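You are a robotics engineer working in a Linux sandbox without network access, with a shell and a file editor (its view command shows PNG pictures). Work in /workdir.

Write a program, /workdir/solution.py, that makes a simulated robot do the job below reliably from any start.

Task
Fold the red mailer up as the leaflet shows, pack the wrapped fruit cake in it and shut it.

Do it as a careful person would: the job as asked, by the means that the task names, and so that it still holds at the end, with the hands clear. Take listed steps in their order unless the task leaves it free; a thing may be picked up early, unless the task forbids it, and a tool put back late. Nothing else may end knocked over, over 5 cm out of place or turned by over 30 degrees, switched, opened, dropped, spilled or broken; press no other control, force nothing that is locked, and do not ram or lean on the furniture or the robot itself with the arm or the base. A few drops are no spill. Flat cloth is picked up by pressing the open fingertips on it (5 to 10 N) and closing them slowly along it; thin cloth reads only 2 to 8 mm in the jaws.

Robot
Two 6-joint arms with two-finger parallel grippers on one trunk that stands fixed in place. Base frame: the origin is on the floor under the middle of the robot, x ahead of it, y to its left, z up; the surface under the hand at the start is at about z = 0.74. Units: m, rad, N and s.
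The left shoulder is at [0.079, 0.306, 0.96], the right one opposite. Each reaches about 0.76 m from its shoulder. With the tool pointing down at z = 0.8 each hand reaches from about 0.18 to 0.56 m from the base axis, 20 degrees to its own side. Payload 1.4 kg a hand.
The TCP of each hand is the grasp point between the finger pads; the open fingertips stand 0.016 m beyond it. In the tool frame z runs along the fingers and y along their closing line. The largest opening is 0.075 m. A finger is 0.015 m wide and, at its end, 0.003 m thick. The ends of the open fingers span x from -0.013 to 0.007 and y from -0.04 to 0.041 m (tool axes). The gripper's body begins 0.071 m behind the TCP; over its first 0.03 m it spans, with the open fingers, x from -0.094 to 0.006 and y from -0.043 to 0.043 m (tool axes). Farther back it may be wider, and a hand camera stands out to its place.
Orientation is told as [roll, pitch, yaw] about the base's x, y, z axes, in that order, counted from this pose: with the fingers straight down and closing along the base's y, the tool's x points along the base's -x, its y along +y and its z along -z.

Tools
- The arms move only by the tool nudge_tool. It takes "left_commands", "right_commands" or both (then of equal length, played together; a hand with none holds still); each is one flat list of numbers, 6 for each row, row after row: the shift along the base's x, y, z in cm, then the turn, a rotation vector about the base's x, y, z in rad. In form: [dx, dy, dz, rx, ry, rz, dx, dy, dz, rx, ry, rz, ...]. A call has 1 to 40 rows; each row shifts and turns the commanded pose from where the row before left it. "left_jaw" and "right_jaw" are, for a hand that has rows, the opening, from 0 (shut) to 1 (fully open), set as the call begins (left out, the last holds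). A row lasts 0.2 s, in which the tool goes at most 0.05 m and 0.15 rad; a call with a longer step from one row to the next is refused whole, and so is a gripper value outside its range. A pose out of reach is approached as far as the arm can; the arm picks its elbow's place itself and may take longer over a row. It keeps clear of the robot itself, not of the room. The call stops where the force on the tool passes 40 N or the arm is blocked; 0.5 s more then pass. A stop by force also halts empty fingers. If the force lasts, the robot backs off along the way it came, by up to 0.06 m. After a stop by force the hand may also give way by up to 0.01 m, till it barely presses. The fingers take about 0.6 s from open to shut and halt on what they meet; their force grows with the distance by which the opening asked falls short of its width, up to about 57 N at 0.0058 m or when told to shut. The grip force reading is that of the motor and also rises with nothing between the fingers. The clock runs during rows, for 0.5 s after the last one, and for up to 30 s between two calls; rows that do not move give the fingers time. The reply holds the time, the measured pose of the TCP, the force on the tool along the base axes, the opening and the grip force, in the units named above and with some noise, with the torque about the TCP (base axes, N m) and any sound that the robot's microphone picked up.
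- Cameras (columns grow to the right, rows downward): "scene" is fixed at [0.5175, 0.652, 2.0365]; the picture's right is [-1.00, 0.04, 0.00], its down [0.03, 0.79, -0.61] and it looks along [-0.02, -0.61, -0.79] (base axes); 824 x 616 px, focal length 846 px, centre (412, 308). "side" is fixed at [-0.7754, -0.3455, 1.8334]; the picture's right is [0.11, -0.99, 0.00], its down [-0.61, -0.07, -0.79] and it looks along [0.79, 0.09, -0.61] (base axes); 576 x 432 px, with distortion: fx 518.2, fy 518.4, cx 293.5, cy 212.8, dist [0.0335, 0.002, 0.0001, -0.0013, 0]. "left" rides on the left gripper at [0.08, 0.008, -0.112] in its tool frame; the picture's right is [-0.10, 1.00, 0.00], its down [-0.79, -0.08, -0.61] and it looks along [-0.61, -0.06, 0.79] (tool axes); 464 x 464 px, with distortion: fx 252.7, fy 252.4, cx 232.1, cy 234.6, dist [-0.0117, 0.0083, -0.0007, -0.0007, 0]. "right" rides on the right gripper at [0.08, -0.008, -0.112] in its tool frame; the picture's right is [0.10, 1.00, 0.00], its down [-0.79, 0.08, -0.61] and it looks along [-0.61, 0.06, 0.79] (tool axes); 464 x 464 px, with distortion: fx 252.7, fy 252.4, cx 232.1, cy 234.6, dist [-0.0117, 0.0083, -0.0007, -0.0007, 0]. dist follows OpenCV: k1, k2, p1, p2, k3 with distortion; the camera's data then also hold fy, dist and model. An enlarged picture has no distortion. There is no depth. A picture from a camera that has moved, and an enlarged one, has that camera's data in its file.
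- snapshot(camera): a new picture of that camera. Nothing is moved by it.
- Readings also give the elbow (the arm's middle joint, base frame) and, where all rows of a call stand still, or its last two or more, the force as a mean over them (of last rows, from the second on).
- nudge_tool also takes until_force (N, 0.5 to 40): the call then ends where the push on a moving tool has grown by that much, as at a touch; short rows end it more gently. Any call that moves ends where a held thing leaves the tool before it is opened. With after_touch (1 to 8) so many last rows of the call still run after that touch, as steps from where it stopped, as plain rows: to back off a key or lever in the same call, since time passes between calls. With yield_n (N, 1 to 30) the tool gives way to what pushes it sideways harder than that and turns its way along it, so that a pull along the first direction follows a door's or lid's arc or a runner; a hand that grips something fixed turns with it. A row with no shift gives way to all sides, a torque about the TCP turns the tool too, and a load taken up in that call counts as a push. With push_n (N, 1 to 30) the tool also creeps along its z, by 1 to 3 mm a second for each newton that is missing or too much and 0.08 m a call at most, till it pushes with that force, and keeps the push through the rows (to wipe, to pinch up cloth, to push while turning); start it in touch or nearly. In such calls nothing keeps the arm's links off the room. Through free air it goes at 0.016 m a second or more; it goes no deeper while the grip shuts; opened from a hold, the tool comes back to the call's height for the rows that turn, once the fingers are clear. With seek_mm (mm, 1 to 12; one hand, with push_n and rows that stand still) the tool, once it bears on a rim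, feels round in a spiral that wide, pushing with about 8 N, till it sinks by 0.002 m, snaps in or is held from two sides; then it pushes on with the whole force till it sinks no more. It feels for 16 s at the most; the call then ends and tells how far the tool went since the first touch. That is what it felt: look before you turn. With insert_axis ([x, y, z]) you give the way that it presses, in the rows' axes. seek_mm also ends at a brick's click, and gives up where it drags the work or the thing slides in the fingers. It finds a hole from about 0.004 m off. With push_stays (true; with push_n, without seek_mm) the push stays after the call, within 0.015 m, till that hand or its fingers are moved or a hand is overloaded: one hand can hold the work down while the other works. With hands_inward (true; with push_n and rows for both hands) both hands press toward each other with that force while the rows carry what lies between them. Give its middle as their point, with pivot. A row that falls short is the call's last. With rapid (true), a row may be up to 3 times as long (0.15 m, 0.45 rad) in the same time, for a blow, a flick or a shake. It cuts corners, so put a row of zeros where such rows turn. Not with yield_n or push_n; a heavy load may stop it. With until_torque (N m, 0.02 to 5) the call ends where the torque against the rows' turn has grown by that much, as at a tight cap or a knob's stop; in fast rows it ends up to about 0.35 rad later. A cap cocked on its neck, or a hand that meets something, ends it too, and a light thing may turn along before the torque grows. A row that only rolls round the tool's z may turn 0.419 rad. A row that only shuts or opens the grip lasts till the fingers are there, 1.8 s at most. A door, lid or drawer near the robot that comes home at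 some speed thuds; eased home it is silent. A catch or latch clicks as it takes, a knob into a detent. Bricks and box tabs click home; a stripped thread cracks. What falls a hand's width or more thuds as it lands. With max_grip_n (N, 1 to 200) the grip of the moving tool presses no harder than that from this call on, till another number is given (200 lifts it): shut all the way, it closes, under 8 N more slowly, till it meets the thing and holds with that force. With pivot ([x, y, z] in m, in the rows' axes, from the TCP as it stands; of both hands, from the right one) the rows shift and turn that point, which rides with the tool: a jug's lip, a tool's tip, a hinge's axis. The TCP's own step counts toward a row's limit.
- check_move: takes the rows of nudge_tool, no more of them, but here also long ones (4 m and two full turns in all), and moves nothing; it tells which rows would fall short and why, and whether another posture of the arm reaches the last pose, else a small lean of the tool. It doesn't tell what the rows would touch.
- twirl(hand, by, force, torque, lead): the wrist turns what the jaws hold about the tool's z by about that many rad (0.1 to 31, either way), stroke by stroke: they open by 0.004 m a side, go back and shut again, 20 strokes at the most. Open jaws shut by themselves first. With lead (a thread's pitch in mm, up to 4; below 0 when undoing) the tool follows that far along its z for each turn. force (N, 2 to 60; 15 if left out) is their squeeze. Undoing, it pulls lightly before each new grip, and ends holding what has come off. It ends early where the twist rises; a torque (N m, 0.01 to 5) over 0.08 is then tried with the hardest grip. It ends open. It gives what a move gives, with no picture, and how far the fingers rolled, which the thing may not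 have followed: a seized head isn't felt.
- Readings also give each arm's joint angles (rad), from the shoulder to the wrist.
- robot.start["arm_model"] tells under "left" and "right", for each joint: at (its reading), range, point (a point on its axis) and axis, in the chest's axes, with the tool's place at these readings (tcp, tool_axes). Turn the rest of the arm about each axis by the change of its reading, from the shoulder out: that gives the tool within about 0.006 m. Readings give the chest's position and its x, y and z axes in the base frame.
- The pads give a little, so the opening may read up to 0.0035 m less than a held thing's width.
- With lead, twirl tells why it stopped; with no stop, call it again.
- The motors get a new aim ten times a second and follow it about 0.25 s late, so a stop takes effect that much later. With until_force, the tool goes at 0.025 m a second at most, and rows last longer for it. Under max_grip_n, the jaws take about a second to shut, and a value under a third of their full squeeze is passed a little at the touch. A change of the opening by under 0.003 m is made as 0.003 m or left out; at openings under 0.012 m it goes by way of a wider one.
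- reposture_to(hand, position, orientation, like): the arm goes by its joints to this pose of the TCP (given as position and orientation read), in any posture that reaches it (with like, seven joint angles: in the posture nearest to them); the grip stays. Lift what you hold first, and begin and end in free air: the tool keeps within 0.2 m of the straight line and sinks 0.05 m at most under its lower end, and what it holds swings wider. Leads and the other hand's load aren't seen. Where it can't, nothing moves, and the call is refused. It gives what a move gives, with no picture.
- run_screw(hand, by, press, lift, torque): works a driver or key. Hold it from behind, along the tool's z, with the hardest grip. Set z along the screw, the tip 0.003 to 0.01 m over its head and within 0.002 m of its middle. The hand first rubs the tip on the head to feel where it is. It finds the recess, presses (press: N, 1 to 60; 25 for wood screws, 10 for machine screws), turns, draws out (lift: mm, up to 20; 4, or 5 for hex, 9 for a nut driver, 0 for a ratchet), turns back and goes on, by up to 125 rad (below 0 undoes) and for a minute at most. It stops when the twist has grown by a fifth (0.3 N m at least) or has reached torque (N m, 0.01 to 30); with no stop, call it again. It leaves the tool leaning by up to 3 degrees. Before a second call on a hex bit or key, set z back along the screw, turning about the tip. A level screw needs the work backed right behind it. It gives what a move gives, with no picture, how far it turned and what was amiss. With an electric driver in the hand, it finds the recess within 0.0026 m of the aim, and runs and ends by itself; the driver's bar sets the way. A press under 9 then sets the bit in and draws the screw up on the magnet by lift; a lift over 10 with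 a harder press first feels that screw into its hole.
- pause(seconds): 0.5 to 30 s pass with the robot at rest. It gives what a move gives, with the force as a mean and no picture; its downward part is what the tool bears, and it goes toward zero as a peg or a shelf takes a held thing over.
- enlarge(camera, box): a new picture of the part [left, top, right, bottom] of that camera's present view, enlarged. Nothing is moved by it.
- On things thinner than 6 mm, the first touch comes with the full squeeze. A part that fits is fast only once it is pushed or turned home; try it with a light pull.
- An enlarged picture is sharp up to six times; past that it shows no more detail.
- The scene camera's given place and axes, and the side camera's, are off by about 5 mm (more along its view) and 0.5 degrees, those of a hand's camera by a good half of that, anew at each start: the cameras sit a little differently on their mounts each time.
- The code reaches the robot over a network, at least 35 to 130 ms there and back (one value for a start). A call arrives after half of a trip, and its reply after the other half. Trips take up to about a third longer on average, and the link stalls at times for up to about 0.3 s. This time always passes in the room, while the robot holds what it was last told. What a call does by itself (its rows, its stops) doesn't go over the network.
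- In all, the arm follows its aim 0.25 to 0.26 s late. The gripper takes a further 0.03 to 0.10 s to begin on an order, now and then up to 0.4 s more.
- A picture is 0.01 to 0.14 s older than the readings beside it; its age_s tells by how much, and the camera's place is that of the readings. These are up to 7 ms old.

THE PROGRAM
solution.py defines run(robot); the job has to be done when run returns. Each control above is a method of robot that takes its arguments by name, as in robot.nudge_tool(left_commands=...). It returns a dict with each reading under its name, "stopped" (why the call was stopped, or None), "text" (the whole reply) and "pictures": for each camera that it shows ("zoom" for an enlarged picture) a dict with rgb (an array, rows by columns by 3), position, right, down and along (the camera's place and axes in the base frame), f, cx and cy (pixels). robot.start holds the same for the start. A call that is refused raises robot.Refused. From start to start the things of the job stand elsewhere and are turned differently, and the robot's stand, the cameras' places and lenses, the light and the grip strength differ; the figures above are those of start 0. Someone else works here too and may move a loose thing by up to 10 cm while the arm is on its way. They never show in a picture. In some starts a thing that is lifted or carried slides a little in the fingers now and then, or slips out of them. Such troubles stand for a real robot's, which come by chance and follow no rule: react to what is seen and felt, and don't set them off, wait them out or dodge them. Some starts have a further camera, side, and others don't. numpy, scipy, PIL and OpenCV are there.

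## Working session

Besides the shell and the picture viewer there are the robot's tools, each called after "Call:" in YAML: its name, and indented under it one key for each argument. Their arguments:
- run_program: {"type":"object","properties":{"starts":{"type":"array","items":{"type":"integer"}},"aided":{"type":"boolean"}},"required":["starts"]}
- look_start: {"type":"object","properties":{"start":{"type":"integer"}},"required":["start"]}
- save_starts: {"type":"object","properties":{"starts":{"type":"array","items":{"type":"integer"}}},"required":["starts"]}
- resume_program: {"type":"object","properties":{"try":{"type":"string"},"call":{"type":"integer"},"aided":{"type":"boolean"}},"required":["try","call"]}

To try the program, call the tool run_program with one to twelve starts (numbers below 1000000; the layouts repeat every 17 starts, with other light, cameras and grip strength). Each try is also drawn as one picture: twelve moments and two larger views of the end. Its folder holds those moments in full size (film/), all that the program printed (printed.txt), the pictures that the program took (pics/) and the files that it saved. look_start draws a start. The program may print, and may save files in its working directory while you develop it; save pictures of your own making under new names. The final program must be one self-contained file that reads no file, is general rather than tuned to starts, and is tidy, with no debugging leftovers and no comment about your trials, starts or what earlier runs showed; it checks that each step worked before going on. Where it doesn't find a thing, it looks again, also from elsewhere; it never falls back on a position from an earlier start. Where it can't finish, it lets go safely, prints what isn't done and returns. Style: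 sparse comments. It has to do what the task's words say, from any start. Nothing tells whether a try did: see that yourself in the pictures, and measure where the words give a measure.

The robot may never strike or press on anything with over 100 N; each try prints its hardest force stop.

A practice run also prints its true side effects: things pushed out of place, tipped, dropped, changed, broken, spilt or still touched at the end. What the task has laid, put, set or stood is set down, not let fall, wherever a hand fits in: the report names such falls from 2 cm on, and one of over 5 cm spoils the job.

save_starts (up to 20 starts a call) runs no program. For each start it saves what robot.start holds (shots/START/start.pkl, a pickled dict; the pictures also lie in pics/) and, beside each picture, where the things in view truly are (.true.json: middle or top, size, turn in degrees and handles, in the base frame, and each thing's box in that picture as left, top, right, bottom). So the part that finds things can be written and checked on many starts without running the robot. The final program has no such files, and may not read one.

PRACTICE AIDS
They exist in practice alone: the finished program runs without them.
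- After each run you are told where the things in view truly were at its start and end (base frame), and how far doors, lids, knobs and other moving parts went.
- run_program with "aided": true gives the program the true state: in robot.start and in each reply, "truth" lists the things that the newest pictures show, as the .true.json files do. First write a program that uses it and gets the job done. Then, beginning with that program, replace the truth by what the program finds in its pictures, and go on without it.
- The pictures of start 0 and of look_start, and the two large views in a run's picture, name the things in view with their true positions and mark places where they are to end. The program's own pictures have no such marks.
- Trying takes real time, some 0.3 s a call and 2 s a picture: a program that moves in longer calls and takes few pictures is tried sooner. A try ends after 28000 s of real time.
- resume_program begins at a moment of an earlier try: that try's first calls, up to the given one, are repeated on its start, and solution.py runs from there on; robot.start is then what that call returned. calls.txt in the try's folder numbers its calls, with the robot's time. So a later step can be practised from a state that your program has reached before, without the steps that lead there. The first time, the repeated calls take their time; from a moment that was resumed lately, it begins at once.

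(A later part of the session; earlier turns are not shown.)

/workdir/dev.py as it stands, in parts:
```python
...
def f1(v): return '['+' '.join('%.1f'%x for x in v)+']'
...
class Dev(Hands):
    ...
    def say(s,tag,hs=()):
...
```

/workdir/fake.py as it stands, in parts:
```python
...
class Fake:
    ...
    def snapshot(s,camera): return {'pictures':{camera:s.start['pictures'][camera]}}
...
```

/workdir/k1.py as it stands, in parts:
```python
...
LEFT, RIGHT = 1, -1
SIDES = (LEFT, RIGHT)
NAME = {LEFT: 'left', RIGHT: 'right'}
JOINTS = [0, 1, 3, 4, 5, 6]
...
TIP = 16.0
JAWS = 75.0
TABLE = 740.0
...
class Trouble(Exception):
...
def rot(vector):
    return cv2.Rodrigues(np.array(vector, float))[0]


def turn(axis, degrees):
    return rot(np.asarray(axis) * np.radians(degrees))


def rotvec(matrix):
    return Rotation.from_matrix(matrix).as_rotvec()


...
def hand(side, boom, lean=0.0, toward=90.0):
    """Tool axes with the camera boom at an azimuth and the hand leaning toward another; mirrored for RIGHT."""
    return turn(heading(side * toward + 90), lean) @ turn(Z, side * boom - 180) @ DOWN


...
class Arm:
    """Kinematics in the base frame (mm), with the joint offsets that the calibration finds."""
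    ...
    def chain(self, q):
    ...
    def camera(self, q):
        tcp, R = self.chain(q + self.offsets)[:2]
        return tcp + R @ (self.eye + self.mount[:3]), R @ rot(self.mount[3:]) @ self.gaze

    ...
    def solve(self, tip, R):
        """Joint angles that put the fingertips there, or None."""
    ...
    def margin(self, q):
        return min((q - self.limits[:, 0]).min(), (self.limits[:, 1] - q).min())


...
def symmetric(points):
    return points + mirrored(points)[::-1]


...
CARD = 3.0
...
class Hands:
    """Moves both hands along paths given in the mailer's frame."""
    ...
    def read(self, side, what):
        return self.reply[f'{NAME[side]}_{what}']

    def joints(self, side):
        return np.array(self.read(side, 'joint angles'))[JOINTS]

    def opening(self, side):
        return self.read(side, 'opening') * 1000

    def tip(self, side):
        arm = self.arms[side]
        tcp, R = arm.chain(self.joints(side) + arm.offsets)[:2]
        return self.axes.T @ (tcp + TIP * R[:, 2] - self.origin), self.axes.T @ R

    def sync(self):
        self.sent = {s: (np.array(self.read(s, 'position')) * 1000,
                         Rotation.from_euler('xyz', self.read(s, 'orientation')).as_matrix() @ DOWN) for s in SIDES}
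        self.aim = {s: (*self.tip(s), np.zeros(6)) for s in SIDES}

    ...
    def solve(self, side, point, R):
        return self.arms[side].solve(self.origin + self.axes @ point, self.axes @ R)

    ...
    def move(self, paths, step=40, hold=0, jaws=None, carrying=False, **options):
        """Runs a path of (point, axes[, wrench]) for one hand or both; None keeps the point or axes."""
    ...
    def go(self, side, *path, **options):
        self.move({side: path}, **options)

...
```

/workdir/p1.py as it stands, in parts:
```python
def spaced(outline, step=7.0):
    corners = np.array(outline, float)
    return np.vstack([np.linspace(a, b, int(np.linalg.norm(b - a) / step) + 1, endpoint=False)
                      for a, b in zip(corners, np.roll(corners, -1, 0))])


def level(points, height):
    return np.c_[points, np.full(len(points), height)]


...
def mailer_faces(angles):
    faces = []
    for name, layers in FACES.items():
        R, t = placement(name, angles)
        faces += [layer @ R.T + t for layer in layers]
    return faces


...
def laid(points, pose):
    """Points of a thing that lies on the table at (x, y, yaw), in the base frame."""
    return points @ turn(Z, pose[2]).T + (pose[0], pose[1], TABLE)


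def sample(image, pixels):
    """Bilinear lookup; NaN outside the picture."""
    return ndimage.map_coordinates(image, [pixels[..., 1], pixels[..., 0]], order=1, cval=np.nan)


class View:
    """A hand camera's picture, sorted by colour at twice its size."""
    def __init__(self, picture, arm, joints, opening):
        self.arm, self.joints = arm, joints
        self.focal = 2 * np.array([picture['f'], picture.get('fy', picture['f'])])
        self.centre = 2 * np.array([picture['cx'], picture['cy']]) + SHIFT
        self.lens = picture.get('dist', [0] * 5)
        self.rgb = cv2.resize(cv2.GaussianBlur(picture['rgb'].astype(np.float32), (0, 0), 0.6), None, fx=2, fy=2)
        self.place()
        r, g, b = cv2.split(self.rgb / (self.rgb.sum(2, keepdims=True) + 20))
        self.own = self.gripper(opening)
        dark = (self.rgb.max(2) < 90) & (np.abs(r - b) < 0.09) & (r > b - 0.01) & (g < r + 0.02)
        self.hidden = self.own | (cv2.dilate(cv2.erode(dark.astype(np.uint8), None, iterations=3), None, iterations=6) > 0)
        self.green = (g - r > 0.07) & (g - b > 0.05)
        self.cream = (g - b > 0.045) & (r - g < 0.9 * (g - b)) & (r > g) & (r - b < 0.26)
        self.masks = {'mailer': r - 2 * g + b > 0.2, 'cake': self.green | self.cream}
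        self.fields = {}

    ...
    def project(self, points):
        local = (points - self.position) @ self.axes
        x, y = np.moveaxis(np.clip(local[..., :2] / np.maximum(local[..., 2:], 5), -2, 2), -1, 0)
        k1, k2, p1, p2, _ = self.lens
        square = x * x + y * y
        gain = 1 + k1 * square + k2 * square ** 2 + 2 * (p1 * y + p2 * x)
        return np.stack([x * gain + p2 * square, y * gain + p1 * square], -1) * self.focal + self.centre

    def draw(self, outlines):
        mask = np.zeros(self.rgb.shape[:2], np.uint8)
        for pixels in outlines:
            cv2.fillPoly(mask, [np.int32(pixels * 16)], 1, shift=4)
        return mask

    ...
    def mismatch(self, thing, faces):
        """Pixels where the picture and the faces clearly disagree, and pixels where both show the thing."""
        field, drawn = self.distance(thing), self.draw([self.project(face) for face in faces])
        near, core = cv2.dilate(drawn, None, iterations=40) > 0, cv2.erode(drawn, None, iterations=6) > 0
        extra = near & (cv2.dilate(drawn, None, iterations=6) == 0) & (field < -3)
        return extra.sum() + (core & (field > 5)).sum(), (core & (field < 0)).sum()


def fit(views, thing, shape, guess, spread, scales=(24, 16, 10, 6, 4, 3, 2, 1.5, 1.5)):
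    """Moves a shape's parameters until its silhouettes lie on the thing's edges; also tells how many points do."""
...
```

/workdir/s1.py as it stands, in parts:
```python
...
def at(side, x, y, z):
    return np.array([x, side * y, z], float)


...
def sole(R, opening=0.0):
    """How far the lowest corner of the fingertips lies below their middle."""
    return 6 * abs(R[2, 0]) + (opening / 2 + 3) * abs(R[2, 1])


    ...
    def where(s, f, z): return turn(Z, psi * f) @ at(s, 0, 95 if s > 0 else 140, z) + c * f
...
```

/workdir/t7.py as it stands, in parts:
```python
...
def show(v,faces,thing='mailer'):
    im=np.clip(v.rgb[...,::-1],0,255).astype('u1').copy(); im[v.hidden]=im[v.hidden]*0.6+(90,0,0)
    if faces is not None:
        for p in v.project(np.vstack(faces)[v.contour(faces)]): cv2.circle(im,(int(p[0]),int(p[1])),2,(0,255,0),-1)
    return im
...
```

```bash
cd /workdir && python3 -c "
import pickle
L=pickle.load(open('runs/005_start2/log.pkl','rb')); print(type(L[1]), L[1].keys() if isinstance(L[1],dict) else len(L[1]))
x=L[0][0]; print([type(a) for a in x])
for a in x:
    if isinstance(a,dict): print(a.keys())
    else: print(a)
"; tail -25 runs/005_start2/solution.py; python3 -c "
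import pickle
for i in range(17):
    s=pickle.load(open(f'/workdir/shots/{i}/start.pkl','rb')); print(i,[round(v*1000) for v in s['left_position']],[round(v*1000) for v in s['right_position']],list(s['pictures']))
"
```

```text
<class 'list'> 20
[<class 'dict'>, <class 'dict'>]
dict_keys(['stopped', 'text', 't', 'left_position', 'left_orientation', 'left_ft_force', 'left_torque', 'left_opening', 'left_grasp_force', 'left_joint angles', 'left_elbow', 'right_position', 'right_orientation', 'right_ft_force', 'right_torque', 'right_opening', 'right_grasp_force', 'right_joint angles', 'right_elbow', "left joints allow a turn about the tool's z of", "right joints allow a turn about the tool's z of", 'chest position', 'chest axes', 'pictures'])
dict_keys(['stopped', 'text', '3.24 times; it has an f, cx and cy of its own', 'pictures'])
        if s.r['stopped']: print('STOP',s.r['stopped'])
        return s.r
    def zoom(s,p,w=150,cam='scene'):
        u,v=project(s.robot.start['pictures'][cam],p)
        return s.robot.enlarge(camera=cam,box=[int(u-w*2/3),int(v-w/2),int(u+w*2/3),int(v+w/2)])
def run(robot):
    M=Mover(robot); log=[]; cal=[]
    M.go(left=([0.3,0.3,1.0],E(0,0,0)),right=([0.5,-0.1,1.0],E(0,-51,0)))
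    r=M.zoom([0.47,-0.1,1.02],190); log.append((M.r,r))
    M.go(right=([0.5,-0.1,1.0],E(0,-51,0)@Rz(90)))
    r=M.zoom([0.47,-0.12,1.02],190); log.append((M.r,r))
    M.go(right=([0.5,-0.1,1.0],E(0,-51,0)@Rz(-90)),kw=dict(right_jaw=0))
    r=M.zoom([0.47,-0.08,1.02],190); log.append((M.r,r))
    r=M.zoom([0.5,-0.1,1.0],100); log.append((M.r,r))
    M.go(right=([0.5,-0.1,1.0],E(0,-51,0)))
    r=M.zoom([0.5,-0.1,1.0],100); log.append((M.r,r))
    for h,s in (('right',-1),('left',1)):
        for p,R in [([0.36,-0.08,0.9],E(0,0,0)),([0.36,-0.08,0.9],E(0,0,-45)),([0.36,-0.08,0.9],E(0,0,-80)),([0.36,-0.08,0.82],E(0,-20,-40)),([0.36,-0.08,0.82],E(0,20,-40)),([0.36,-0.08,0.82],E(25,0,-40)),([0.36,-0.08,0.82],E(-25,0,-40)),([0.3,-0.15,0.82],E(0,0,-40)),([0.42,-0.12,0.82],E(0,-10,-20)),([0.36,-0.08,0.9],E(0,0,0))]:
            p=np.array(p)
            if s>0: p=p*[1,-1,1]+[0,-0.04,0]
            else: R=np.diag([1,-1,1])@R@np.diag([1,-1,1])
            M.go(**{h:(p,R)},kw={h+'_jaw':1})
            cal.append((h,M.cmd[h],M.r,robot.snapshot(camera=h)))
        M.go(**{h:([0.3,0.3*s,1.0],E(0,0,0))})
    pickle.dump((log,cal),open('log.pkl','wb'))
0 [299, 398, 973] [317, -235, 1001] ['scene', 'right', 'left', 'side']
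1 [308, 376, 952] [277, -281, 1000] ['scene', 'right', 'left', 'side']
2 [312, 119, 990] [308, -129, 991] ['scene', 'right', 'left', 'side']
3 [291, 415, 972] [354, -234, 952] ['scene', 'right', 'left', 'side']
4 [310, 367, 950] [351, -325, 952] ['scene', 'right', 'left', 'side']
5 [303, 385, 950] [275, -283, 1016] ['scene', 'right', 'left', 'side']
6 [351, 488, 951] [345, -192, 952] ['scene', 'right', 'left', 'side']
7 [284, 426, 997] [290, -166, 1018] ['scene', 'right', 'left', 'side']
8 [374, 452, 950] [281, -181, 1011] ['scene', 'right', 'left', 'side']
9 [304, 380, 948] [286, -273, 1022] ['scene', 'right', 'left', 'side']
10 [280, 435, 1006] [296, -155, 995] ['scene', 'right', 'left', 'side']
11 [281, 430, 1001] [333, -212, 951] ['scene', 'right', 'left', 'side']
12 [304, 137, 1008] [320, -97, 952] ['scene', 'right', 'left', 'side']
13 [316, 536, 952] [267, -452, 1019] ['scene', 'right', 'left', 'side']
14 [306, 545, 951] [272, -443, 981] ['scene', 'right', 'left', 'side']
15 [265, 460, 1004] [258, -466, 952] ['scene', 'right', 'left', 'side']
16 [262, 81, 991] [290, -165, 980] ['scene', 'right', 'left', 'side']
```

```bash
cd /workdir && cat > p2.py <<'EOF'


BLANK = mailer_faces({})


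def dots(faces):
    """Some points well inside the faces."""
    return np.vstack([0.7 * face[::8] + 0.3 * face.mean(0) for face in faces[1::3]])


def search(views, pattern, centre, reach, steps):
    """The pose around a centre at which the points of a pattern best fall on their colours, and its score."""
    xs, ys, yaws = (c + np.arange(-r, r + 1, s) for c, r, s in zip(centre, reach, steps))
    spots = level(np.stack(np.meshgrid(xs, ys), -1).reshape(-1, 2), TABLE)
    found = []
    for yaw in yaws:
        scores = np.min([sum(view.vote(colour, spots[:, None] + points @ turn(Z, yaw).T).mean(1) for view in views)
                         for colour, points in pattern], 0)
        found.append((scores.max(), (*spots[scores.argmax(), :2], yaw)))
    score, pose = max(found)
    return np.array(pose, float), score


def sight_blank(view, pose):
    """Where the camera truly stands in the frame of the flat card, or None."""
    def placed(x):
        return turn(Z, pose[2]) @ rot(np.radians(x[3:])), np.r_[pose[:2], TABLE] + x[:3]

    def shape(x):
        R, t = placed(x)
        return [face @ R.T + t for face in BLANK]

    x, good, count = fit([view], 'mailer', shape, np.zeros(6), [25, 25, 15, 4, 4, 4])
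    wrong, right = view.mismatch('mailer', shape(x))
    if good < max(120, 0.6 * count) or wrong > 0.02 * right:
        return None
    R, t = placed(x)
    return (view.position - t) @ R, R.T @ view.axes


def calibrate(arms, sightings, poses):
    """Fits joint offsets, camera mounts and the card's poses to sightings (view, place, axes, index of the pose)."""
    spread = np.r_[np.radians([3] * 6), 3, 3, 3, np.radians([0.3] * 3)]
    pivot = np.array([50, 0, 0])

    def errors(x):
        for arm, values in zip(arms, x[:24].reshape(2, 12) * spread):
            arm.offsets, arm.mount = values[:6], values[6:]
        found = [x[:24]]
        for view, place, axes, index in sightings:
            pose = poses[index] + x[24:].reshape(-1, 3)[index]
            view.place()
            R = view.axes @ axes.T
            error = np.r_[(view.position + R @ (pivot - place) - laid(pivot, pose)) / 1.2,
                          np.degrees(rotvec(R @ turn(Z, -pose[2]))) / 0.25]
            found.append(error / (1 + error @ error / 40) ** 0.25)
        return np.concatenate(found)

    first = np.concatenate([np.r_[arm.offsets, arm.mount] / spread for arm in arms] + [np.zeros(np.size(poses))])
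    x = least_squares(errors, first, diff_step=None, max_nfev=30).x
    calibrate.left = errors(x)[24:].reshape(-1, 6)
    return poses + x[24:].reshape(-1, 3)
EOF
python3 - <<'EOF'
import re
s=open('p1.py').read()
s=s.replace("""    def draw(self, outlines):""","""    def vote(self, colour, points):
        \"\"\"1 for points that fall on a colour, -1 beside it, 0 out of sight.\"\"\"
        votes = np.pad(np.where(self.hidden, 0, 2 * self.masks[colour].astype(np.int8) - 1), 1)
        pixels = np.clip(self.project(points) + 1.5, 0, len(votes) - 1).astype(int)
        return votes[pixels[..., 1], pixels[..., 0]]

    def draw(self, outlines):""")
s=s.replace("""        self.green = (g - r > 0.07) & (g - b > 0.05)
        self.cream = (g - b > 0.045) & (r - g < 0.9 * (g - b)) & (r > g) & (r - b < 0.26)
        self.masks = {'mailer': r - 2 * g + b > 0.2, 'cake': self.green | self.cream}
""","""        green = (g - r > 0.07) & (g - b > 0.05)
        cream = (g - b > 0.045) & (r - g < 0.9 * (g - b)) & (r > g) & (r - b < 0.26)
        self.masks = {'mailer': r - 2 * g + b > 0.2, 'green': green, 'cream': cream, 'cake': green | cream}
""")
open('p1.py','w').write(s)
EOF
cat > t9.py <<'EOF'
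import pickle,time
exec(open('k1.py').read()); exec(open('p1.py').read()); exec(open('p2.py').read()); from lays import *
np.set_printoptions(precision=1,suppress=True,linewidth=200)
for i in range(17):
    st=pickle.load(open(f'shots/{i}/start.pkl','rb')); A=Arm(st,RIGHT)
    v=View(st['pictures']['right'],A,np.array(st['right_joint angles'])[JOINTS],75)
    t=time.time(); pose,sc=search([v],[('mailer',dots(BLANK))],(450,-50,0),(250,400,180),(25,25,8)); t1=time.time()-t
    print(i,pose-(*LAY[i][0],LAY[i][1]),round(sc,2),sight_blank(v,pose) is not None,round(t1,1),end=' | ')
st=pickle.load(open('shots/2/start.pkl','rb')); AR={s:Arm(st,s) for s in SIDES}
log,cal=pickle.load(open('runs/005_start2/log.pkl','rb')); S=[]; poses=np.array([(370,-65,-27.)])
for h,cmd,r,p in cal:
    s=LEFT if h=='left' else RIGHT
    v=View(p['pictures'][h],AR[s],np.array(r[h+'_joint angles'])[JOINTS],75); g=sight_blank(v,poses[0])
    print(h,g is not None,(np.array(p['pictures'][h]['position'])*1000-v.position),end=' | ')
    if g: S.append((v,*g,0))
t=time.time(); print(calibrate(list(AR.values()),S,poses),time.time()-t)
for a in AR.values(): print(np.degrees(a.offsets),a.mount[:3],np.degrees(a.mount[3:]))
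print(calibrate.left*[1.2,1.2,1.2,2.5,2.5,2.5])
EOF
python3 t9.py
```

```text
0 [-5. 14. -2.] 0.72 True 0.3 | 1 [-33.  14.   1.] 0.72 True 0.3 | 2 [ 5. 15. -1.] 0.83 True 0.3 | 3 [  34. -117.  248.] 0.65 False 0.2 | 4 [7. 0. 3.] 0.68 True 0.2 | 5 [-25. -20.   2.] 0.68 True 0.2 | 6 [19. -1.  0.] 0.77 True 0.2 | 7 [ -6. -19.   1.] 0.72 True 0.2 | 8 [10. 15. -3.] 0.71 True 0.2 | 9 [2. 0. 2.] 0.88 True 0.2 | 10 [ 5. 22. -4.] 0.8 True 0.2 | 11 [-9.  5.  0.] 0.65 True 0.2 | 12 [ 42. -89. 111.] 0.67 False 0.2 | 13 [100. -71. 199.] 0.42 False 0.2 | 14 [ 12. -37.  -6.] 0.37 True 0.2 | 15 [-54.  13. 192.] 0.34 True 0.2 | 16 [-27. -14.  -1.] 0.7 True 0.2 | right True [ 0.4 -0.3 -0.4] | right True [-0.8  0.4  0.3] | right False [-1.1  0.2 -0.5] | right False [-0.2  0.  -0. ] | right False [-1.   0.  -1.1] | right False [-0.3 -0.2  0.3] | right False [-0.4  0.3  0.5] | right False [-0.5 -0.1  0.2] | right False [0.1 0.3 0.1] | right True [-0.2  0.1 -0.1] | left True [ 0.2 -0.  -0.3] | left True [-0.4 -0.1 -0.3] | left True [-0.6 -0.3  0.1] | left True [-0.6 -0.3 -0.2] | left True [-0.8 -0.4 -0.3] | left False [-0.3  0.3  0. ] | left True [-0.3 -0.2  0.5] | left False [-0.4 -0.1  0.3] | left True [0.1 0.  0.1] | left True [-0.  -0.1  0.3] | [[368.4 -74.3 -28.7]] 0.42227721214294434
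[ 1.1 -0.9  1.7 -2.4  0.1  3.5] [ 2.6  1.6 -5.4] [ 0.2  0.1 -0.1]
[-1.8 -0.3  0.3  2.   1.3 -0.9] [-0.8  0.6 -0.3] [-0.2 -0.3 -0. ]
[[-0.7  0.7 -0.   0.8  1.4  0.2]
 [ 0.2 -0.1 -0.4 -1.7 -2.6  0.7]
 [ 0.4 -0.5  0.4  1.   0.8 -1. ]
 [ 0.9  0.4 -0.5 -1.2 -0.8  0.1]
 [ 1.  -0.7 -0.8  3.4  4.1  1.3]
 [-0.3 -0.8  1.7 -6.8  1.8 -0.8]
 [ 1.1  0.5  0.5  0.5 -0.8  2.3]
 [-1.2  0.3  1.3  0.7  1.1 -1.8]
 [-2.5 -0.4  0.3  3.9 -0.6 -0.1]
 [ 0.7  1.2 -1.4  0.1 -0.1  0.4]
 [ 0.1 -0.7 -0.4 -2.3  0.6 -1.3]]
```

```bash
cd /workdir && cat > t10.py <<'EOF'
import pickle,time,itertools
exec(open('k1.py').read()); exec(open('p1.py').read()); exec(open('p2.py').read()); from lays import *
np.set_printoptions(precision=1,suppress=True,linewidth=200)
ST=pickle.load(open('shots/2/start.pkl','rb')); AR={s:Arm(ST,s) for s in SIDES}
def facing(side,target,R,height):
    eye,sight=R@(AR[side].eye-TIP*Z),R@(-0.24,0,0.97)
    return np.r_[(target-sight*(target[2]-height-eye[2])/sight[2]-eye)[:2],height]
V={s:View(ST['pictures'][NAME[s]],AR[s],np.zeros(6),0) for s in SIDES}
PTS=np.vstack(BLANK[1::3])[::3]
def info(side,q,pose):
    a=AR[side]; v=V[side]; v.joints=q; v.place(); seen=(sample(v.own.astype('f4'),v.project(laid(PTS,pose)))<.5).mean()
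    p0,R0=a.camera(q); c=laid(np.array([50,0,0.]),pose); J=[]
    for k in range(12):
        d=np.zeros(12); d[k]=1e-3; d*=SP; a.offsets,a.mount=d[:6],d[6:]; p,R=a.camera(q); D=R@R0.T
        J.append(np.r_[(p+D@(c-p0)-c)/1.2,np.degrees(rotvec(D))/.25]*1e3)
    a.offsets,a.mount=np.zeros(6),np.zeros(6)
    F=np.zeros((6,27)); F[:,(0 if side>0 else 12):][:,:12]=np.array(J).T; F[0,24]=F[1,25]=1/1.2; F[5,26]=1/.25
    return F.T@F,seen
def tipjac(side,p,R):
    a=AR[side]; q=a.solve(p,R); tcp,R,P,A=a.chain(q); F=np.zeros((3,27)); F[:,(0 if side>0 else 12):][:,:6]=np.cross(A,p-P).T*SP[:6]; F[0,24]=F[1,25]=-1; return F
SP=np.r_[np.radians([3]*6),3,3,3,np.radians([.3]*3)]
C=[(b,l,b+t) for b in range(45,271,22) for l,t in ((10,0),(22,0),(35,0),(25,50),(25,-50),(35,70),(35,-70))]
if __name__=='__main__':
    use=[0,3,5,9,12,13]; I={}; 
    for s in SIDES:
        for c in C:
            R=hand(s,*c); o=[]
            for i in use:
                pose=(*LAY[i][0],LAY[i][1]); p=facing(s,laid(np.array([50,0,0.]),pose),R,TABLE+295)
                p[0]=np.clip(p[0],300,450); p[1]=s*np.clip(s*p[1],-110,260)
                q=AR[s].solve(p,R)
                if q is None or np.degrees(AR[s].margin(q))<5: o.append(0); continue
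                F,seen=info(s,q,pose); o.append(F if seen>.4 else 0)
            if sum(np.ndim(f)>0 for f in o)>=4: I[s,c]=o
    print(len(I)); T=[tipjac(s,np.array([x,y,745.]),hand(s,150,10)) for s in SIDES for x,y in ((380,-100*(s<0)),(330,s*150))]
    H=[np.diag([1]*24+[1e-6]*3) for i in use]
    def score(H): return np.mean([np.trace(t@np.linalg.solve(h,t.T)) for h in H for t in T])**.5
    for n in range(12):
        k=min(I,key=lambda k:score([h+f for h,f in zip(H,I[k])])); H=[h+f for h,f in zip(H,I[k])]
        print(k,round(score(H),2),sum(np.ndim(f)>0 for f in I[k]),np.mean([np.diag(t@np.linalg.solve(h,t.T)) for h in H for t in T],0)**.5); del I[k]
EOF
python3 t10.py
```

```text
39
(-1, (177, 22, 177)) 45.91 6 [27.1 33.5 16. ]
(1, (199, 25, 149)) 24.1 6 [16.3 16.7  6. ]
(-1, (199, 35, 129)) 16.05 6 [ 9.7 12.3  3.5]
(1, (111, 35, 111)) 10.38 6 [6.3 7.8 2.9]
(-1, (89, 35, 159)) 8.9 6 [4.9 6.9 2.7]
(1, (89, 35, 159)) 7.29 6 [4.2 5.6 2. ]
(-1, (155, 25, 205)) 6.57 4 [3.7 5.1 1.7]
(-1, (243, 35, 173)) 6.19 5 [3.5 4.8 1.6]
(1, (67, 35, 137)) 5.83 6 [3.3 4.5 1.6]
(-1, (67, 25, 117)) 5.54 6 [3.2 4.3 1.5]
(1, (199, 35, 129)) 5.3 6 [3.  4.1 1.4]
(-1, (67, 35, 137)) 5.1 6 [2.9 4.  1.4]
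```

```bash
cd /workdir && cat > t11.py <<'EOF'
import pickle,time
exec(open('k1.py').read()); exec(open('p1.py').read())
ims=[]
for i in (0,4,9,12):
    st=pickle.load(open(f'shots/{i}/start.pkl','rb')); A=Arm(st,RIGHT); q=np.array(st['right_joint angles'])[JOINTS]
    v=View(st['pictures']['right'],A,q,75); tcp,R=A.chain(q)[:2]
    im=np.clip(v.rgb[...,::-1]*1.6,0,255).astype('u1')[330:930].copy()
    for s in SIDES:
        for p in ((6,0,16),(6,3,16),(-6,0,16),(6,7,-10),(6,0,-10),(6,0,-48),(6,25,-48),(-50,0,-30),(-28,0,-7)):
            u=v.project(tcp+R@((np.array(p)+(0,37.5,0))*(1,s,1))); cv2.circle(im,(int(u[0]),int(u[1]-330)),2,(0,255,0),-1)
    ims.append(im[:460,100:830])
cv2.imwrite('v/m.png',np.vstack([np.hstack(ims[:2]),np.hstack(ims[2:])]))
EOF
python3 t11.py
```

```text
(no output)
```

View /workdir/v/m.png

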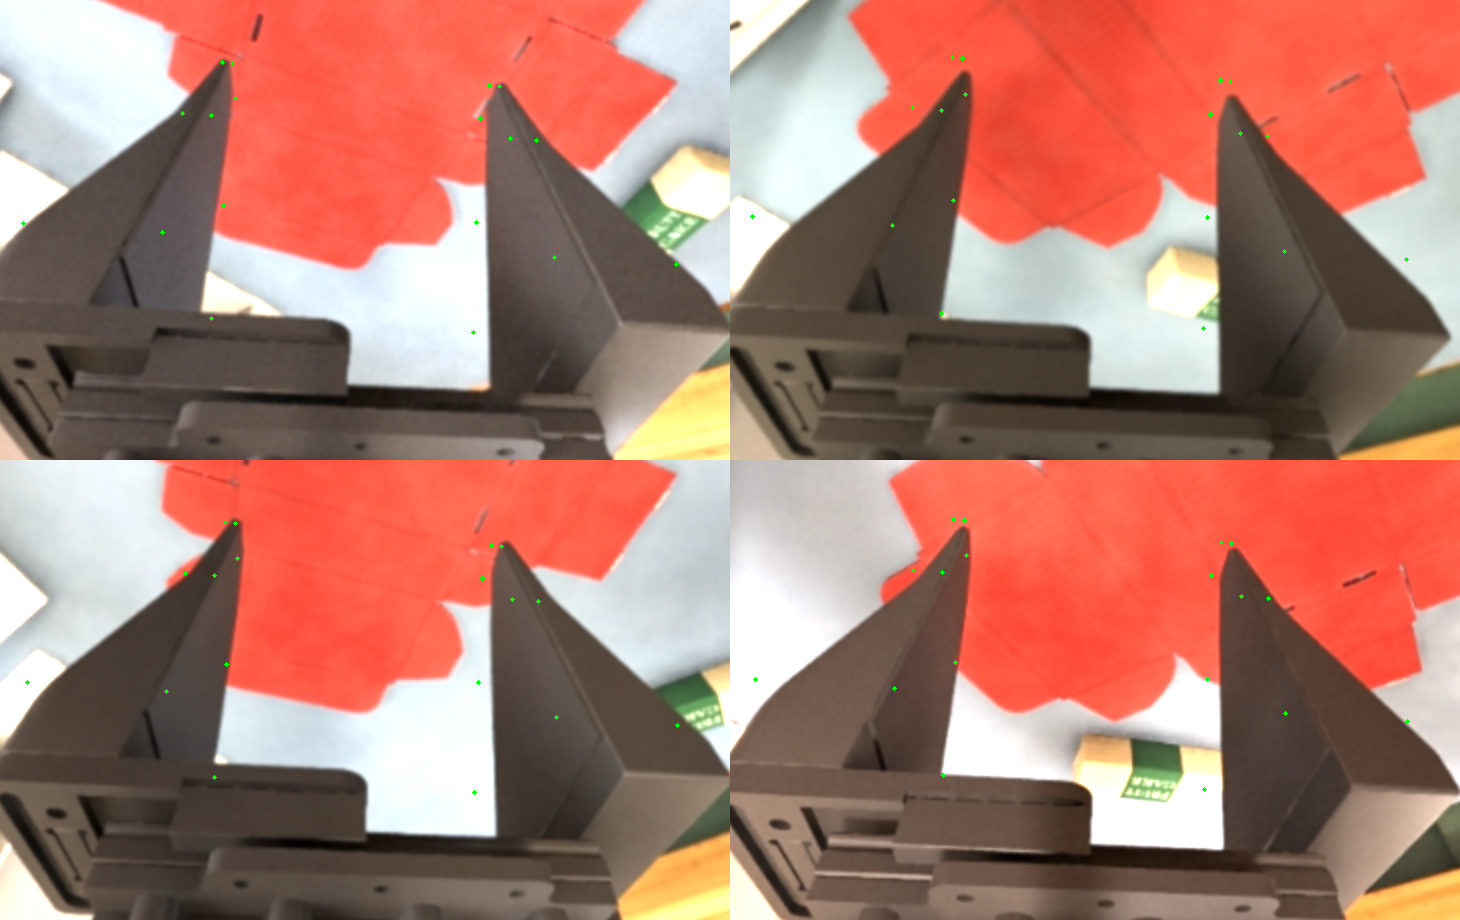

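```bash
cd /workdir && cat >> p2.py <<'EOF'


def fingertip_pixels(view, apex=(5.0, 39.0, TIP)):
    """Where the ends of the open fingers should show."""
    tcp, R = view.arm.chain(view.joints + view.arm.offsets)[:2]
    return view.project(tcp + np.array([np.multiply(apex, (1, s, 1)) for s in SIDES]) @ R.T)


def find_fingertips(views, half=44):
    """Where they do show: the topmost points that stay dark in all pictures."""
    bright = np.max([view.rgb.max(2) for view in views], 0).astype(np.uint8)
    tips = []
    for u, v in fingertip_pixels(views[0]).astype(int) - half:
        window = bright[v:v + 2 * half, u:u + 2 * half]
        labels = ndimage.label(window < (int(np.percentile(window, 3)) + int(np.percentile(window, 50))) / 2)[0]
        rows, columns = np.nonzero(labels == np.bincount(labels[-1], labels[-1] > 0).argmax())
        tips.append((u + columns[rows < rows.min() + 6].mean(), v + rows[rows < rows.min() + 6].mean() - 3.5))
    return np.array(tips)
EOF
cat > t11.py <<'EOF'
import pickle,time
exec(open('k1.py').read()); exec(open('p1.py').read()); exec(open('p2.py').read())
np.set_printoptions(precision=1,suppress=True,linewidth=200)
for s in SIDES:
  o=[]
  for i in range(17):
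    st=pickle.load(open(f'shots/{i}/start.pkl','rb')); A=Arm(st,s); q=np.array(st[NAME[s]+'_joint angles'])[JOINTS]
    v=View(st['pictures'][NAME[s]],A,q,75); T=find_fingertips([v])
    def e(x): A.mount[:3]=x; v.place(); return (fingertip_pixels(v)-T).ravel()
    r=least_squares(e,np.zeros(3)); o.append(np.r_[r.x,np.linalg.norm(r.fun)]); print(o[-1],end=' ')
  o=np.array(o); o=o[o[:,3]<2]; print('\n',len(o),o.mean(0),np.median(o,0),o.std(0))
EOF
python3 t11.py
```

```text
[ 0.6  0.3 -5.7 15.6] [  3.2  -0.2 -19.6  31.5] [ 2.8  2.2 -3.9  0.1] [-8.3  2.8  5.6  1.2] [ 1.9 -3.2 -6.5  2.6] [  7.5  -8.1 -19.5   9.9] [  8.   -6.6 -27.5  19.2] [-4.1  1.9  5.8  2.5] [-4.  -5.3 -5.7 31.3] [-1.6  1.   2.9  1.3] [ 17.9  -4.  -35.   20. ] [-3.4 -0.2  2.5  0.1] [-7.   1.9 -5.  22.8] [-4.   3.6  3.2  0.5] [-1.  -1.  -1.2  0.4] [  5.3  -2.  -13.    6.2] [-3.   2.7  4.   0.4] 
 7 [-2.6  1.6  1.9  0.6] [-3.   2.2  2.9  0.4] [3.1 1.6 3.  0.4]
[-4.7  0.1  4.4  0.4] [-5.6 -1.1  6.2  1. ] [-3.3  0.3 -0.5  0.1] [ 3.   0.9 -0.9  0.9] [ 1.7 -2.1  2.6  0.3] [-0.9  3.6  0.5  0.8] [-2.7 -0.3  2.9  0.1] [-6.   1.2  7.4  0.1] [-4.  -1.7  3.3  0.5] [-3.5 -1.6  1.4  1.8] [-1.  -1.8  3.8  0.2] [-0.8 -0.8  3.   0. ] [-1.3 -1.6  3.   0.7] [ 1.3  1.5 -3.7  0.2] [-0.4 -2.9  1.9  0.4] [-3.3  2.1  2.7  0.8] [-0.7  1.9 -1.9  1. ] 
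 17 [-1.9 -0.1  2.1  0.5] [-1.3 -0.3  2.7  0.4] [2.5 1.7 2.7 0.5]
```

```bash
cd /workdir && python3 - <<'EOF'
s=open('p1.py').read()
s=s.replace("""        self.masks = {'mailer': r - 2 * g + b > 0.2, 'green': green, 'cream': cream, 'cake': green | cream}
""","""        red = r - 2 * g + b > 0.2
        self.masks = {'mailer': red, 'beside': ~red, 'green': green, 'cream': cream, 'cake': green | cream}
""")
open('p1.py','w').write(s)
EOF
cat > p2.py <<'EOF'


BLANK = mailer_faces({})
AROUND_BLANK = symmetric([(-150, 60), (-150, 130), (-115, 190), (-85, 215), (-40, 265), (40, 265), (85, 215), (125, 185),
                          (200, 175), (255, 130), (315, 100), (325, 30)])


def dots(faces):
    """Some points well inside the faces."""
    return np.vstack([0.7 * face[::8] + 0.3 * face.mean(0) for face in faces[1::3]])


BLANK_PATTERN = [('mailer', dots(BLANK)), ('beside', level(spaced(AROUND_BLANK, 40), 0))]


def search(views, pattern, centre, reach, steps):
    """The pose around a centre at which the points of a pattern best fall on their colours, and its score."""
    xs, ys, yaws = (c + np.arange(-r, r + 1, s) for c, r, s in zip(centre, reach, steps))
    spots = level(np.stack(np.meshgrid(xs, ys), -1).reshape(-1, 2), TABLE)
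    found = []
    for yaw in yaws:
        scores = np.min([sum(view.vote(colour, spots[:, None] + points @ turn(Z, yaw).T).mean(1) for view in views)
                         for colour, points in pattern], 0)
        found.append((scores.max(), (*spots[scores.argmax(), :2], yaw)))
    score, pose = max(found)
    return np.array(pose, float), score


def sight_blank(view, pose):
    """Where the camera truly stands in the frame of the flat card, or None."""
    def placed(x):
        return turn(Z, pose[2]) @ rot(np.radians(x[3:])), np.r_[pose[:2], TABLE] + x[:3]

    def shape(x):
        R, t = placed(x)
        return [face @ R.T + t for face in BLANK]

    x, good, count = fit([view], 'mailer', shape, np.zeros(6), [25, 25, 15, 4, 4, 4])
    wrong, right = view.mismatch('mailer', shape(x))
    sight_blank.info = good, count, wrong, right
    if good < max(150, 0.6 * count) or wrong > 0.02 * right:
        return None
    R, t = placed(x)
    return (view.position - t) @ R, R.T @ view.axes


def fingertip_pixels(view):
    """Where the ends of the open fingers should show."""
    tcp, R = view.arm.chain(view.joints + view.arm.offsets)[:2]
    return view.project(tcp + np.array([(5.5, s * 38.3, TIP) for s in SIDES]) @ R.T)


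def find_fingertips(views, half=44):
    """Where they do show: the topmost points that stay dark in all pictures."""
    bright = np.max([view.rgb.max(2) for view in views], 0)
    tips = []
    for u, v in fingertip_pixels(views[0]).astype(int) - half:
        window = bright[v:v + 2 * half, u:u + 2 * half]
        labels = ndimage.label(window < np.percentile(window, [3, 50]).mean())[0]
        rows, columns = np.nonzero(labels == np.bincount(labels[-1], labels[-1] > 0).argmax())
        top = rows < rows.min() + 6
        tips.append((u + columns[top].mean(), v + rows[top].mean() - 3.5))
    return np.array(tips)


def calibrate(arms, sightings, fingertips, poses):
    """Fits joint offsets, camera mounts and the card's poses to sightings (view, place, axes, index of the pose)."""
    spread = np.r_[np.radians([3] * 6), 3, 3, 3, np.radians([0.3] * 3)]
    pivot = np.array([50, 0, 0])

    def errors(x):
        for arm, values in zip(arms, x[:24].reshape(2, 12) * spread):
            arm.offsets, arm.mount = values[:6], values[6:]
        found = []
        for view, place, axes, index in sightings:
            pose = poses[index] + x[24:].reshape(-1, 3)[index]
            view.place()
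            R = view.axes @ axes.T
            found.append(np.r_[(view.position + R @ (pivot - place) - laid(pivot, pose)) / 1.2,
                               np.degrees(rotvec(R @ turn(Z, -pose[2]))) / 0.25])
        for view, pixels in fingertips:
            view.place()
            found.append((fingertip_pixels(view) - pixels).ravel() / 1.2)
        return np.concatenate([x[:24]] + [e / (1 + e @ e / 40) ** 0.25 for e in found])

    first = np.concatenate([np.r_[arm.offsets, arm.mount] / spread for arm in arms] + [np.zeros(np.size(poses))])
    x = least_squares(errors, first, max_nfev=30).x
    calibrate.left = errors(x)[24:]
    return poses + x[24:].reshape(-1, 3)


OVERVIEW = [{LEFT: ((390, 300, 320), (195, 30, 195)), RIGHT: ((360, -170, 320), (180, 22, 180))},
            {LEFT: ((360, 130, 320), (180, 22, 180)), RIGHT: ((410, -220, 320), (170, 38, 170))}]
AROUND = {LEFT: [(199, 25, 149), (111, 35, 111), (89, 35, 159), (67, 35, 137)],
          RIGHT: [(177, 22, 177), (199, 35, 129), (243, 35, 173), (89, 35, 159)]}


class Eyes:
    """Finds the things with the hand cameras, and calibrates the arms on the flat card."""

    def __init__(self, robot, hands):
        self.robot, self.hands = robot, hands
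        self.views, self.sightings, self.fingertips, self.poses = [], [], [], np.zeros((0, 3))

    def view(self, side):
        picture = self.robot.snapshot(camera=NAME[side])['pictures'][NAME[side]]
        return View(picture, self.hands.arms[side], self.hands.joints(side), self.hands.opening(side))

    def sight(self, view):
        pose = self.poses[-1]
        found = sight_blank(view, pose) or sight_blank(view, search([view], BLANK_PATTERN, pose, (90, 90, 16), (15, 15, 4))[0])
        if found:
            self.sightings.append((view, *found, len(self.poses) - 1))
        return found

    def calibrate(self):
        self.poses = calibrate(list(self.hands.arms.values()), self.sightings, self.fingertips, self.poses)
        for view in self.views:
            view.place()
        self.hands.sync()

    def facing(self, side, target, R, height=295):
        """Fingertip position from which the camera has the target in its free field."""
        eye, sight = R @ (self.hands.arms[side].eye - TIP * Z), R @ (-0.24, 0, 0.97)
        return np.r_[(target - sight * (target[2] - height - eye[2]) / sight[2] - eye)[:2], height]

    def survey(self):
        hands = self.hands
        hands.move({s: [(np.r_[hands.aim[s][0][:2], max(hands.aim[s][0][2], 275)], None)] for s in SIDES}, jaws=JAWS)
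        for poses in OVERVIEW:
            hands.move({s: [(point, hand(s, *axes))] for s, (point, axes) in poses.items()}, hold=2)
            self.views += [self.view(s) for s in SIDES]
        pose, score = search(self.views, BLANK_PATTERN, (450, 0, 0), (250, 400, 180), (25, 25, 8))
        self.poses = np.array([pose])
        if not [view for view in self.views if self.sight(view)]:
            raise Trouble('the mailer was not found')
        self.calibrate()
        for side in SIDES[::-1]:
            hands.go(-side, (at(-side, 370, 380, 310), hand(-side, 180, 25, 180)))
            for axes in AROUND[side]:
                R = hand(side, *axes)
                point = self.facing(side, np.r_[laid(50 * X, self.poses[-1])[:2], 0], R)
                point = at(side, np.clip(point[0], 300, 450), np.clip(side * point[1], -110, 260), point[2])
                if hands.solve(side, point, R) is not None:
                    hands.go(side, (point, R), hold=2)
                    self.views.append(self.view(side))
                    self.sight(self.views[-1])
        for arm in hands.arms.values():
            own = [view for view in self.views if view.arm is arm]
            self.fingertips.append((own[0], find_fingertips(own)))
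        self.calibrate()
EOF
cat > dev2.py <<'EOF'


LOG=[]
class DevEyes(Eyes):
    def view(s,side):
        r=s.robot.snapshot(camera=NAME[side]); pic=r['pictures'][NAME[side]]; H=s.hands
        LOG.append((side,pic,H.joints(side),H.opening(side),dict(H.reply,pictures=None),getattr(s,'tag','')))
        return View(pic,H.arms[side],H.joints(side),H.opening(side))
    def sight(s,v):
        f=Eyes.sight(s,v); print('sight',f is not None,sight_blank.info); return f
    def calibrate(s):
        Eyes.calibrate(s); print('cal',s.poses.round(1).tolist(),'rms %.2f'%np.sqrt(np.mean(calibrate.left**2)),*[f1(np.degrees(a.offsets))+f1(a.mount[:3]) for a in s.hands.arms.values()])
def dump(robot):
    pickle.dump(({k:v for k,v in robot.start.items()},LOG),open('log.pkl','wb'))
EOF
cat > x1.py <<'EOF'


def run(robot):
    M = Dev(robot, dq={s: np.zeros(6) for s in SIDES}); E = DevEyes(robot, M)
    try:
        E.survey()
        pose = E.poses[-1]; print('truth', getattr(M, 'box', None))
        for s in SIDES:
            M.go(-s, (at(-s, 370, 380, 310), hand(-s, 180, 25, 180)))
            R = hand(s, 150, 15, 110)
            p = laid(np.array([0, s * 60, CARD + sole(R)]), pose) - TABLE * Z
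            M.go(s, (np.r_[p[:2], 280], R), (p + 60 * Z, R), jaws=0, hold=2)
            E.tag = 'low'; E.view(s)
            M.go(s, (p + 12 * Z, R), hold=2); M.say('above', [s]); z0 = M.tip(s)[0][2] - M.aim[s][0][2]
            M.go(s, (p + 2 * Z, R), (p - 1.5 * Z, R, -10 * Z), step=5, hold=2); M.say('press', [s])
            print('ZERR', NAME[s], '%.1f (lag %.1f)' % (M.tip(s)[0][2] - p[2], z0))
            E.tag = 'down'; E.view(s)
            M.go(s, (p + 12 * Z, R), (np.r_[p[:2], 280], R))
    finally:
        dump(robot)
EOF
cat > b.sh <<'EOF'
cat k1.py st2.py dev.py s1.py p1.py p2.py dev2.py "$@" > solution.py
EOF
sh b.sh x1.py; python3 - <<'EOF'
import pickle
exec(open('/workdir/k1.py').read())
for i in range(17):
    st=pickle.load(open(f'/workdir/shots/{i}/start.pkl','rb'))
    class R: start=st
    H=Hands(R,st); o=[]
    for s in SIDES:
        p,Q,_=H.aim[s]
        for z in (275,255,240):
            q=H.solve(s,np.r_[p[:2],max(p[2],z)],Q); o.append(None if q is None else round(np.degrees(H.arms[s].margin(q))))
    print(i,o,end=' ')
for s,p,h in ((1,(390, 300, 320), (195, 30, 195)),(-1,(360, -170, 320), (180, 22, 180)),(1,(360, 130, 320), (180, 22, 180)),(-1,(410, -220, 320), (170, 38, 170)),(1,(370,380,310),(180,25,180))):
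    q=H.solve(s,np.array(p,float),hand(s,*h)); print(None if q is None else round(np.degrees(H.arms[s].margin(q))))
EOF
```

```text
0 [0, 5, 9, 0, 5, 7] 1 [1, 5, 9, 1, 5, 8] 2 [None, 3, 6, None, 4, 7] 3 [1, 5, 9, None, 3, 6] 4 [0, 5, 9, None, 4, 7] 5 [0, 5, 9, 1, 4, 4] 6 [None, None, 3, None, 3, 7] 7 [1, 5, 9, 0, 3, 3] 8 [None, None, 3, 1, 5, 5] 9 [0, 5, 9, 1, 3, 3] 10 [1, 6, 7, 0, 5, 8] 11 [1, 6, 8, None, 4, 8] 12 [None, 4, 5, None, 2, 5] 13 [None, None, 4, 1, 4, 4] 14 [None, 0, 4, 1, 6, 9] 15 [1, 6, 7, 1, 6, 9] 16 [None, 4, 8, 0, 5, 9] 22
10
9
34
18
```

```bash
cd /workdir && python3 - <<'EOF'
s=open('p2.py').read()
s=s.replace("""[(np.r_[hands.aim[s][0][:2], max(hands.aim[s][0][2], 275)], None)] for s in SIDES}, jaws=JAWS)""","""[((max(hands.aim[s][0][0], 345), hands.aim[s][0][1], 315), hand(s, 180, 24, 180))] for s in SIDES}, jaws=JAWS)""")
open('p2.py','w').write(s)
EOF
sh b.sh x1.py; python3 fake.py 2 2>&1 | tail -20
```

```text
sight False (54, 462, np.int64(38099), np.int64(46836))
sight False (47, 239, np.int64(21856), np.int64(13434))
sight False (32, 462, np.int64(34080), np.int64(30480))
sight False (17, 265, np.int64(33705), np.int64(6841))
Traceback (most recent call last):
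  File "/workdir/fake.py", line 27, in <module>
    runpy.run_path('/workdir/solution.py')['run'](Fake(int(sys.argv[1]) if sys.argv[1:] else 2))
    ~~~~~~~~~~~~~~~~~~~~~~~~~~~~~~~~~~~~~~~~~~~~~^^^^^^^^^^^^^^^^^^^^^^^^^^^^^^^^^^^^^^^^^^^^^^^
  File "/workdir/solution.py", line 686, in run
    E.survey()
    ~~~~~~~~^^
  File "/workdir/solution.py", line 651, in survey
    raise Trouble('the mailer was not found')
<run_path>.Trouble: the mailer was not found
```

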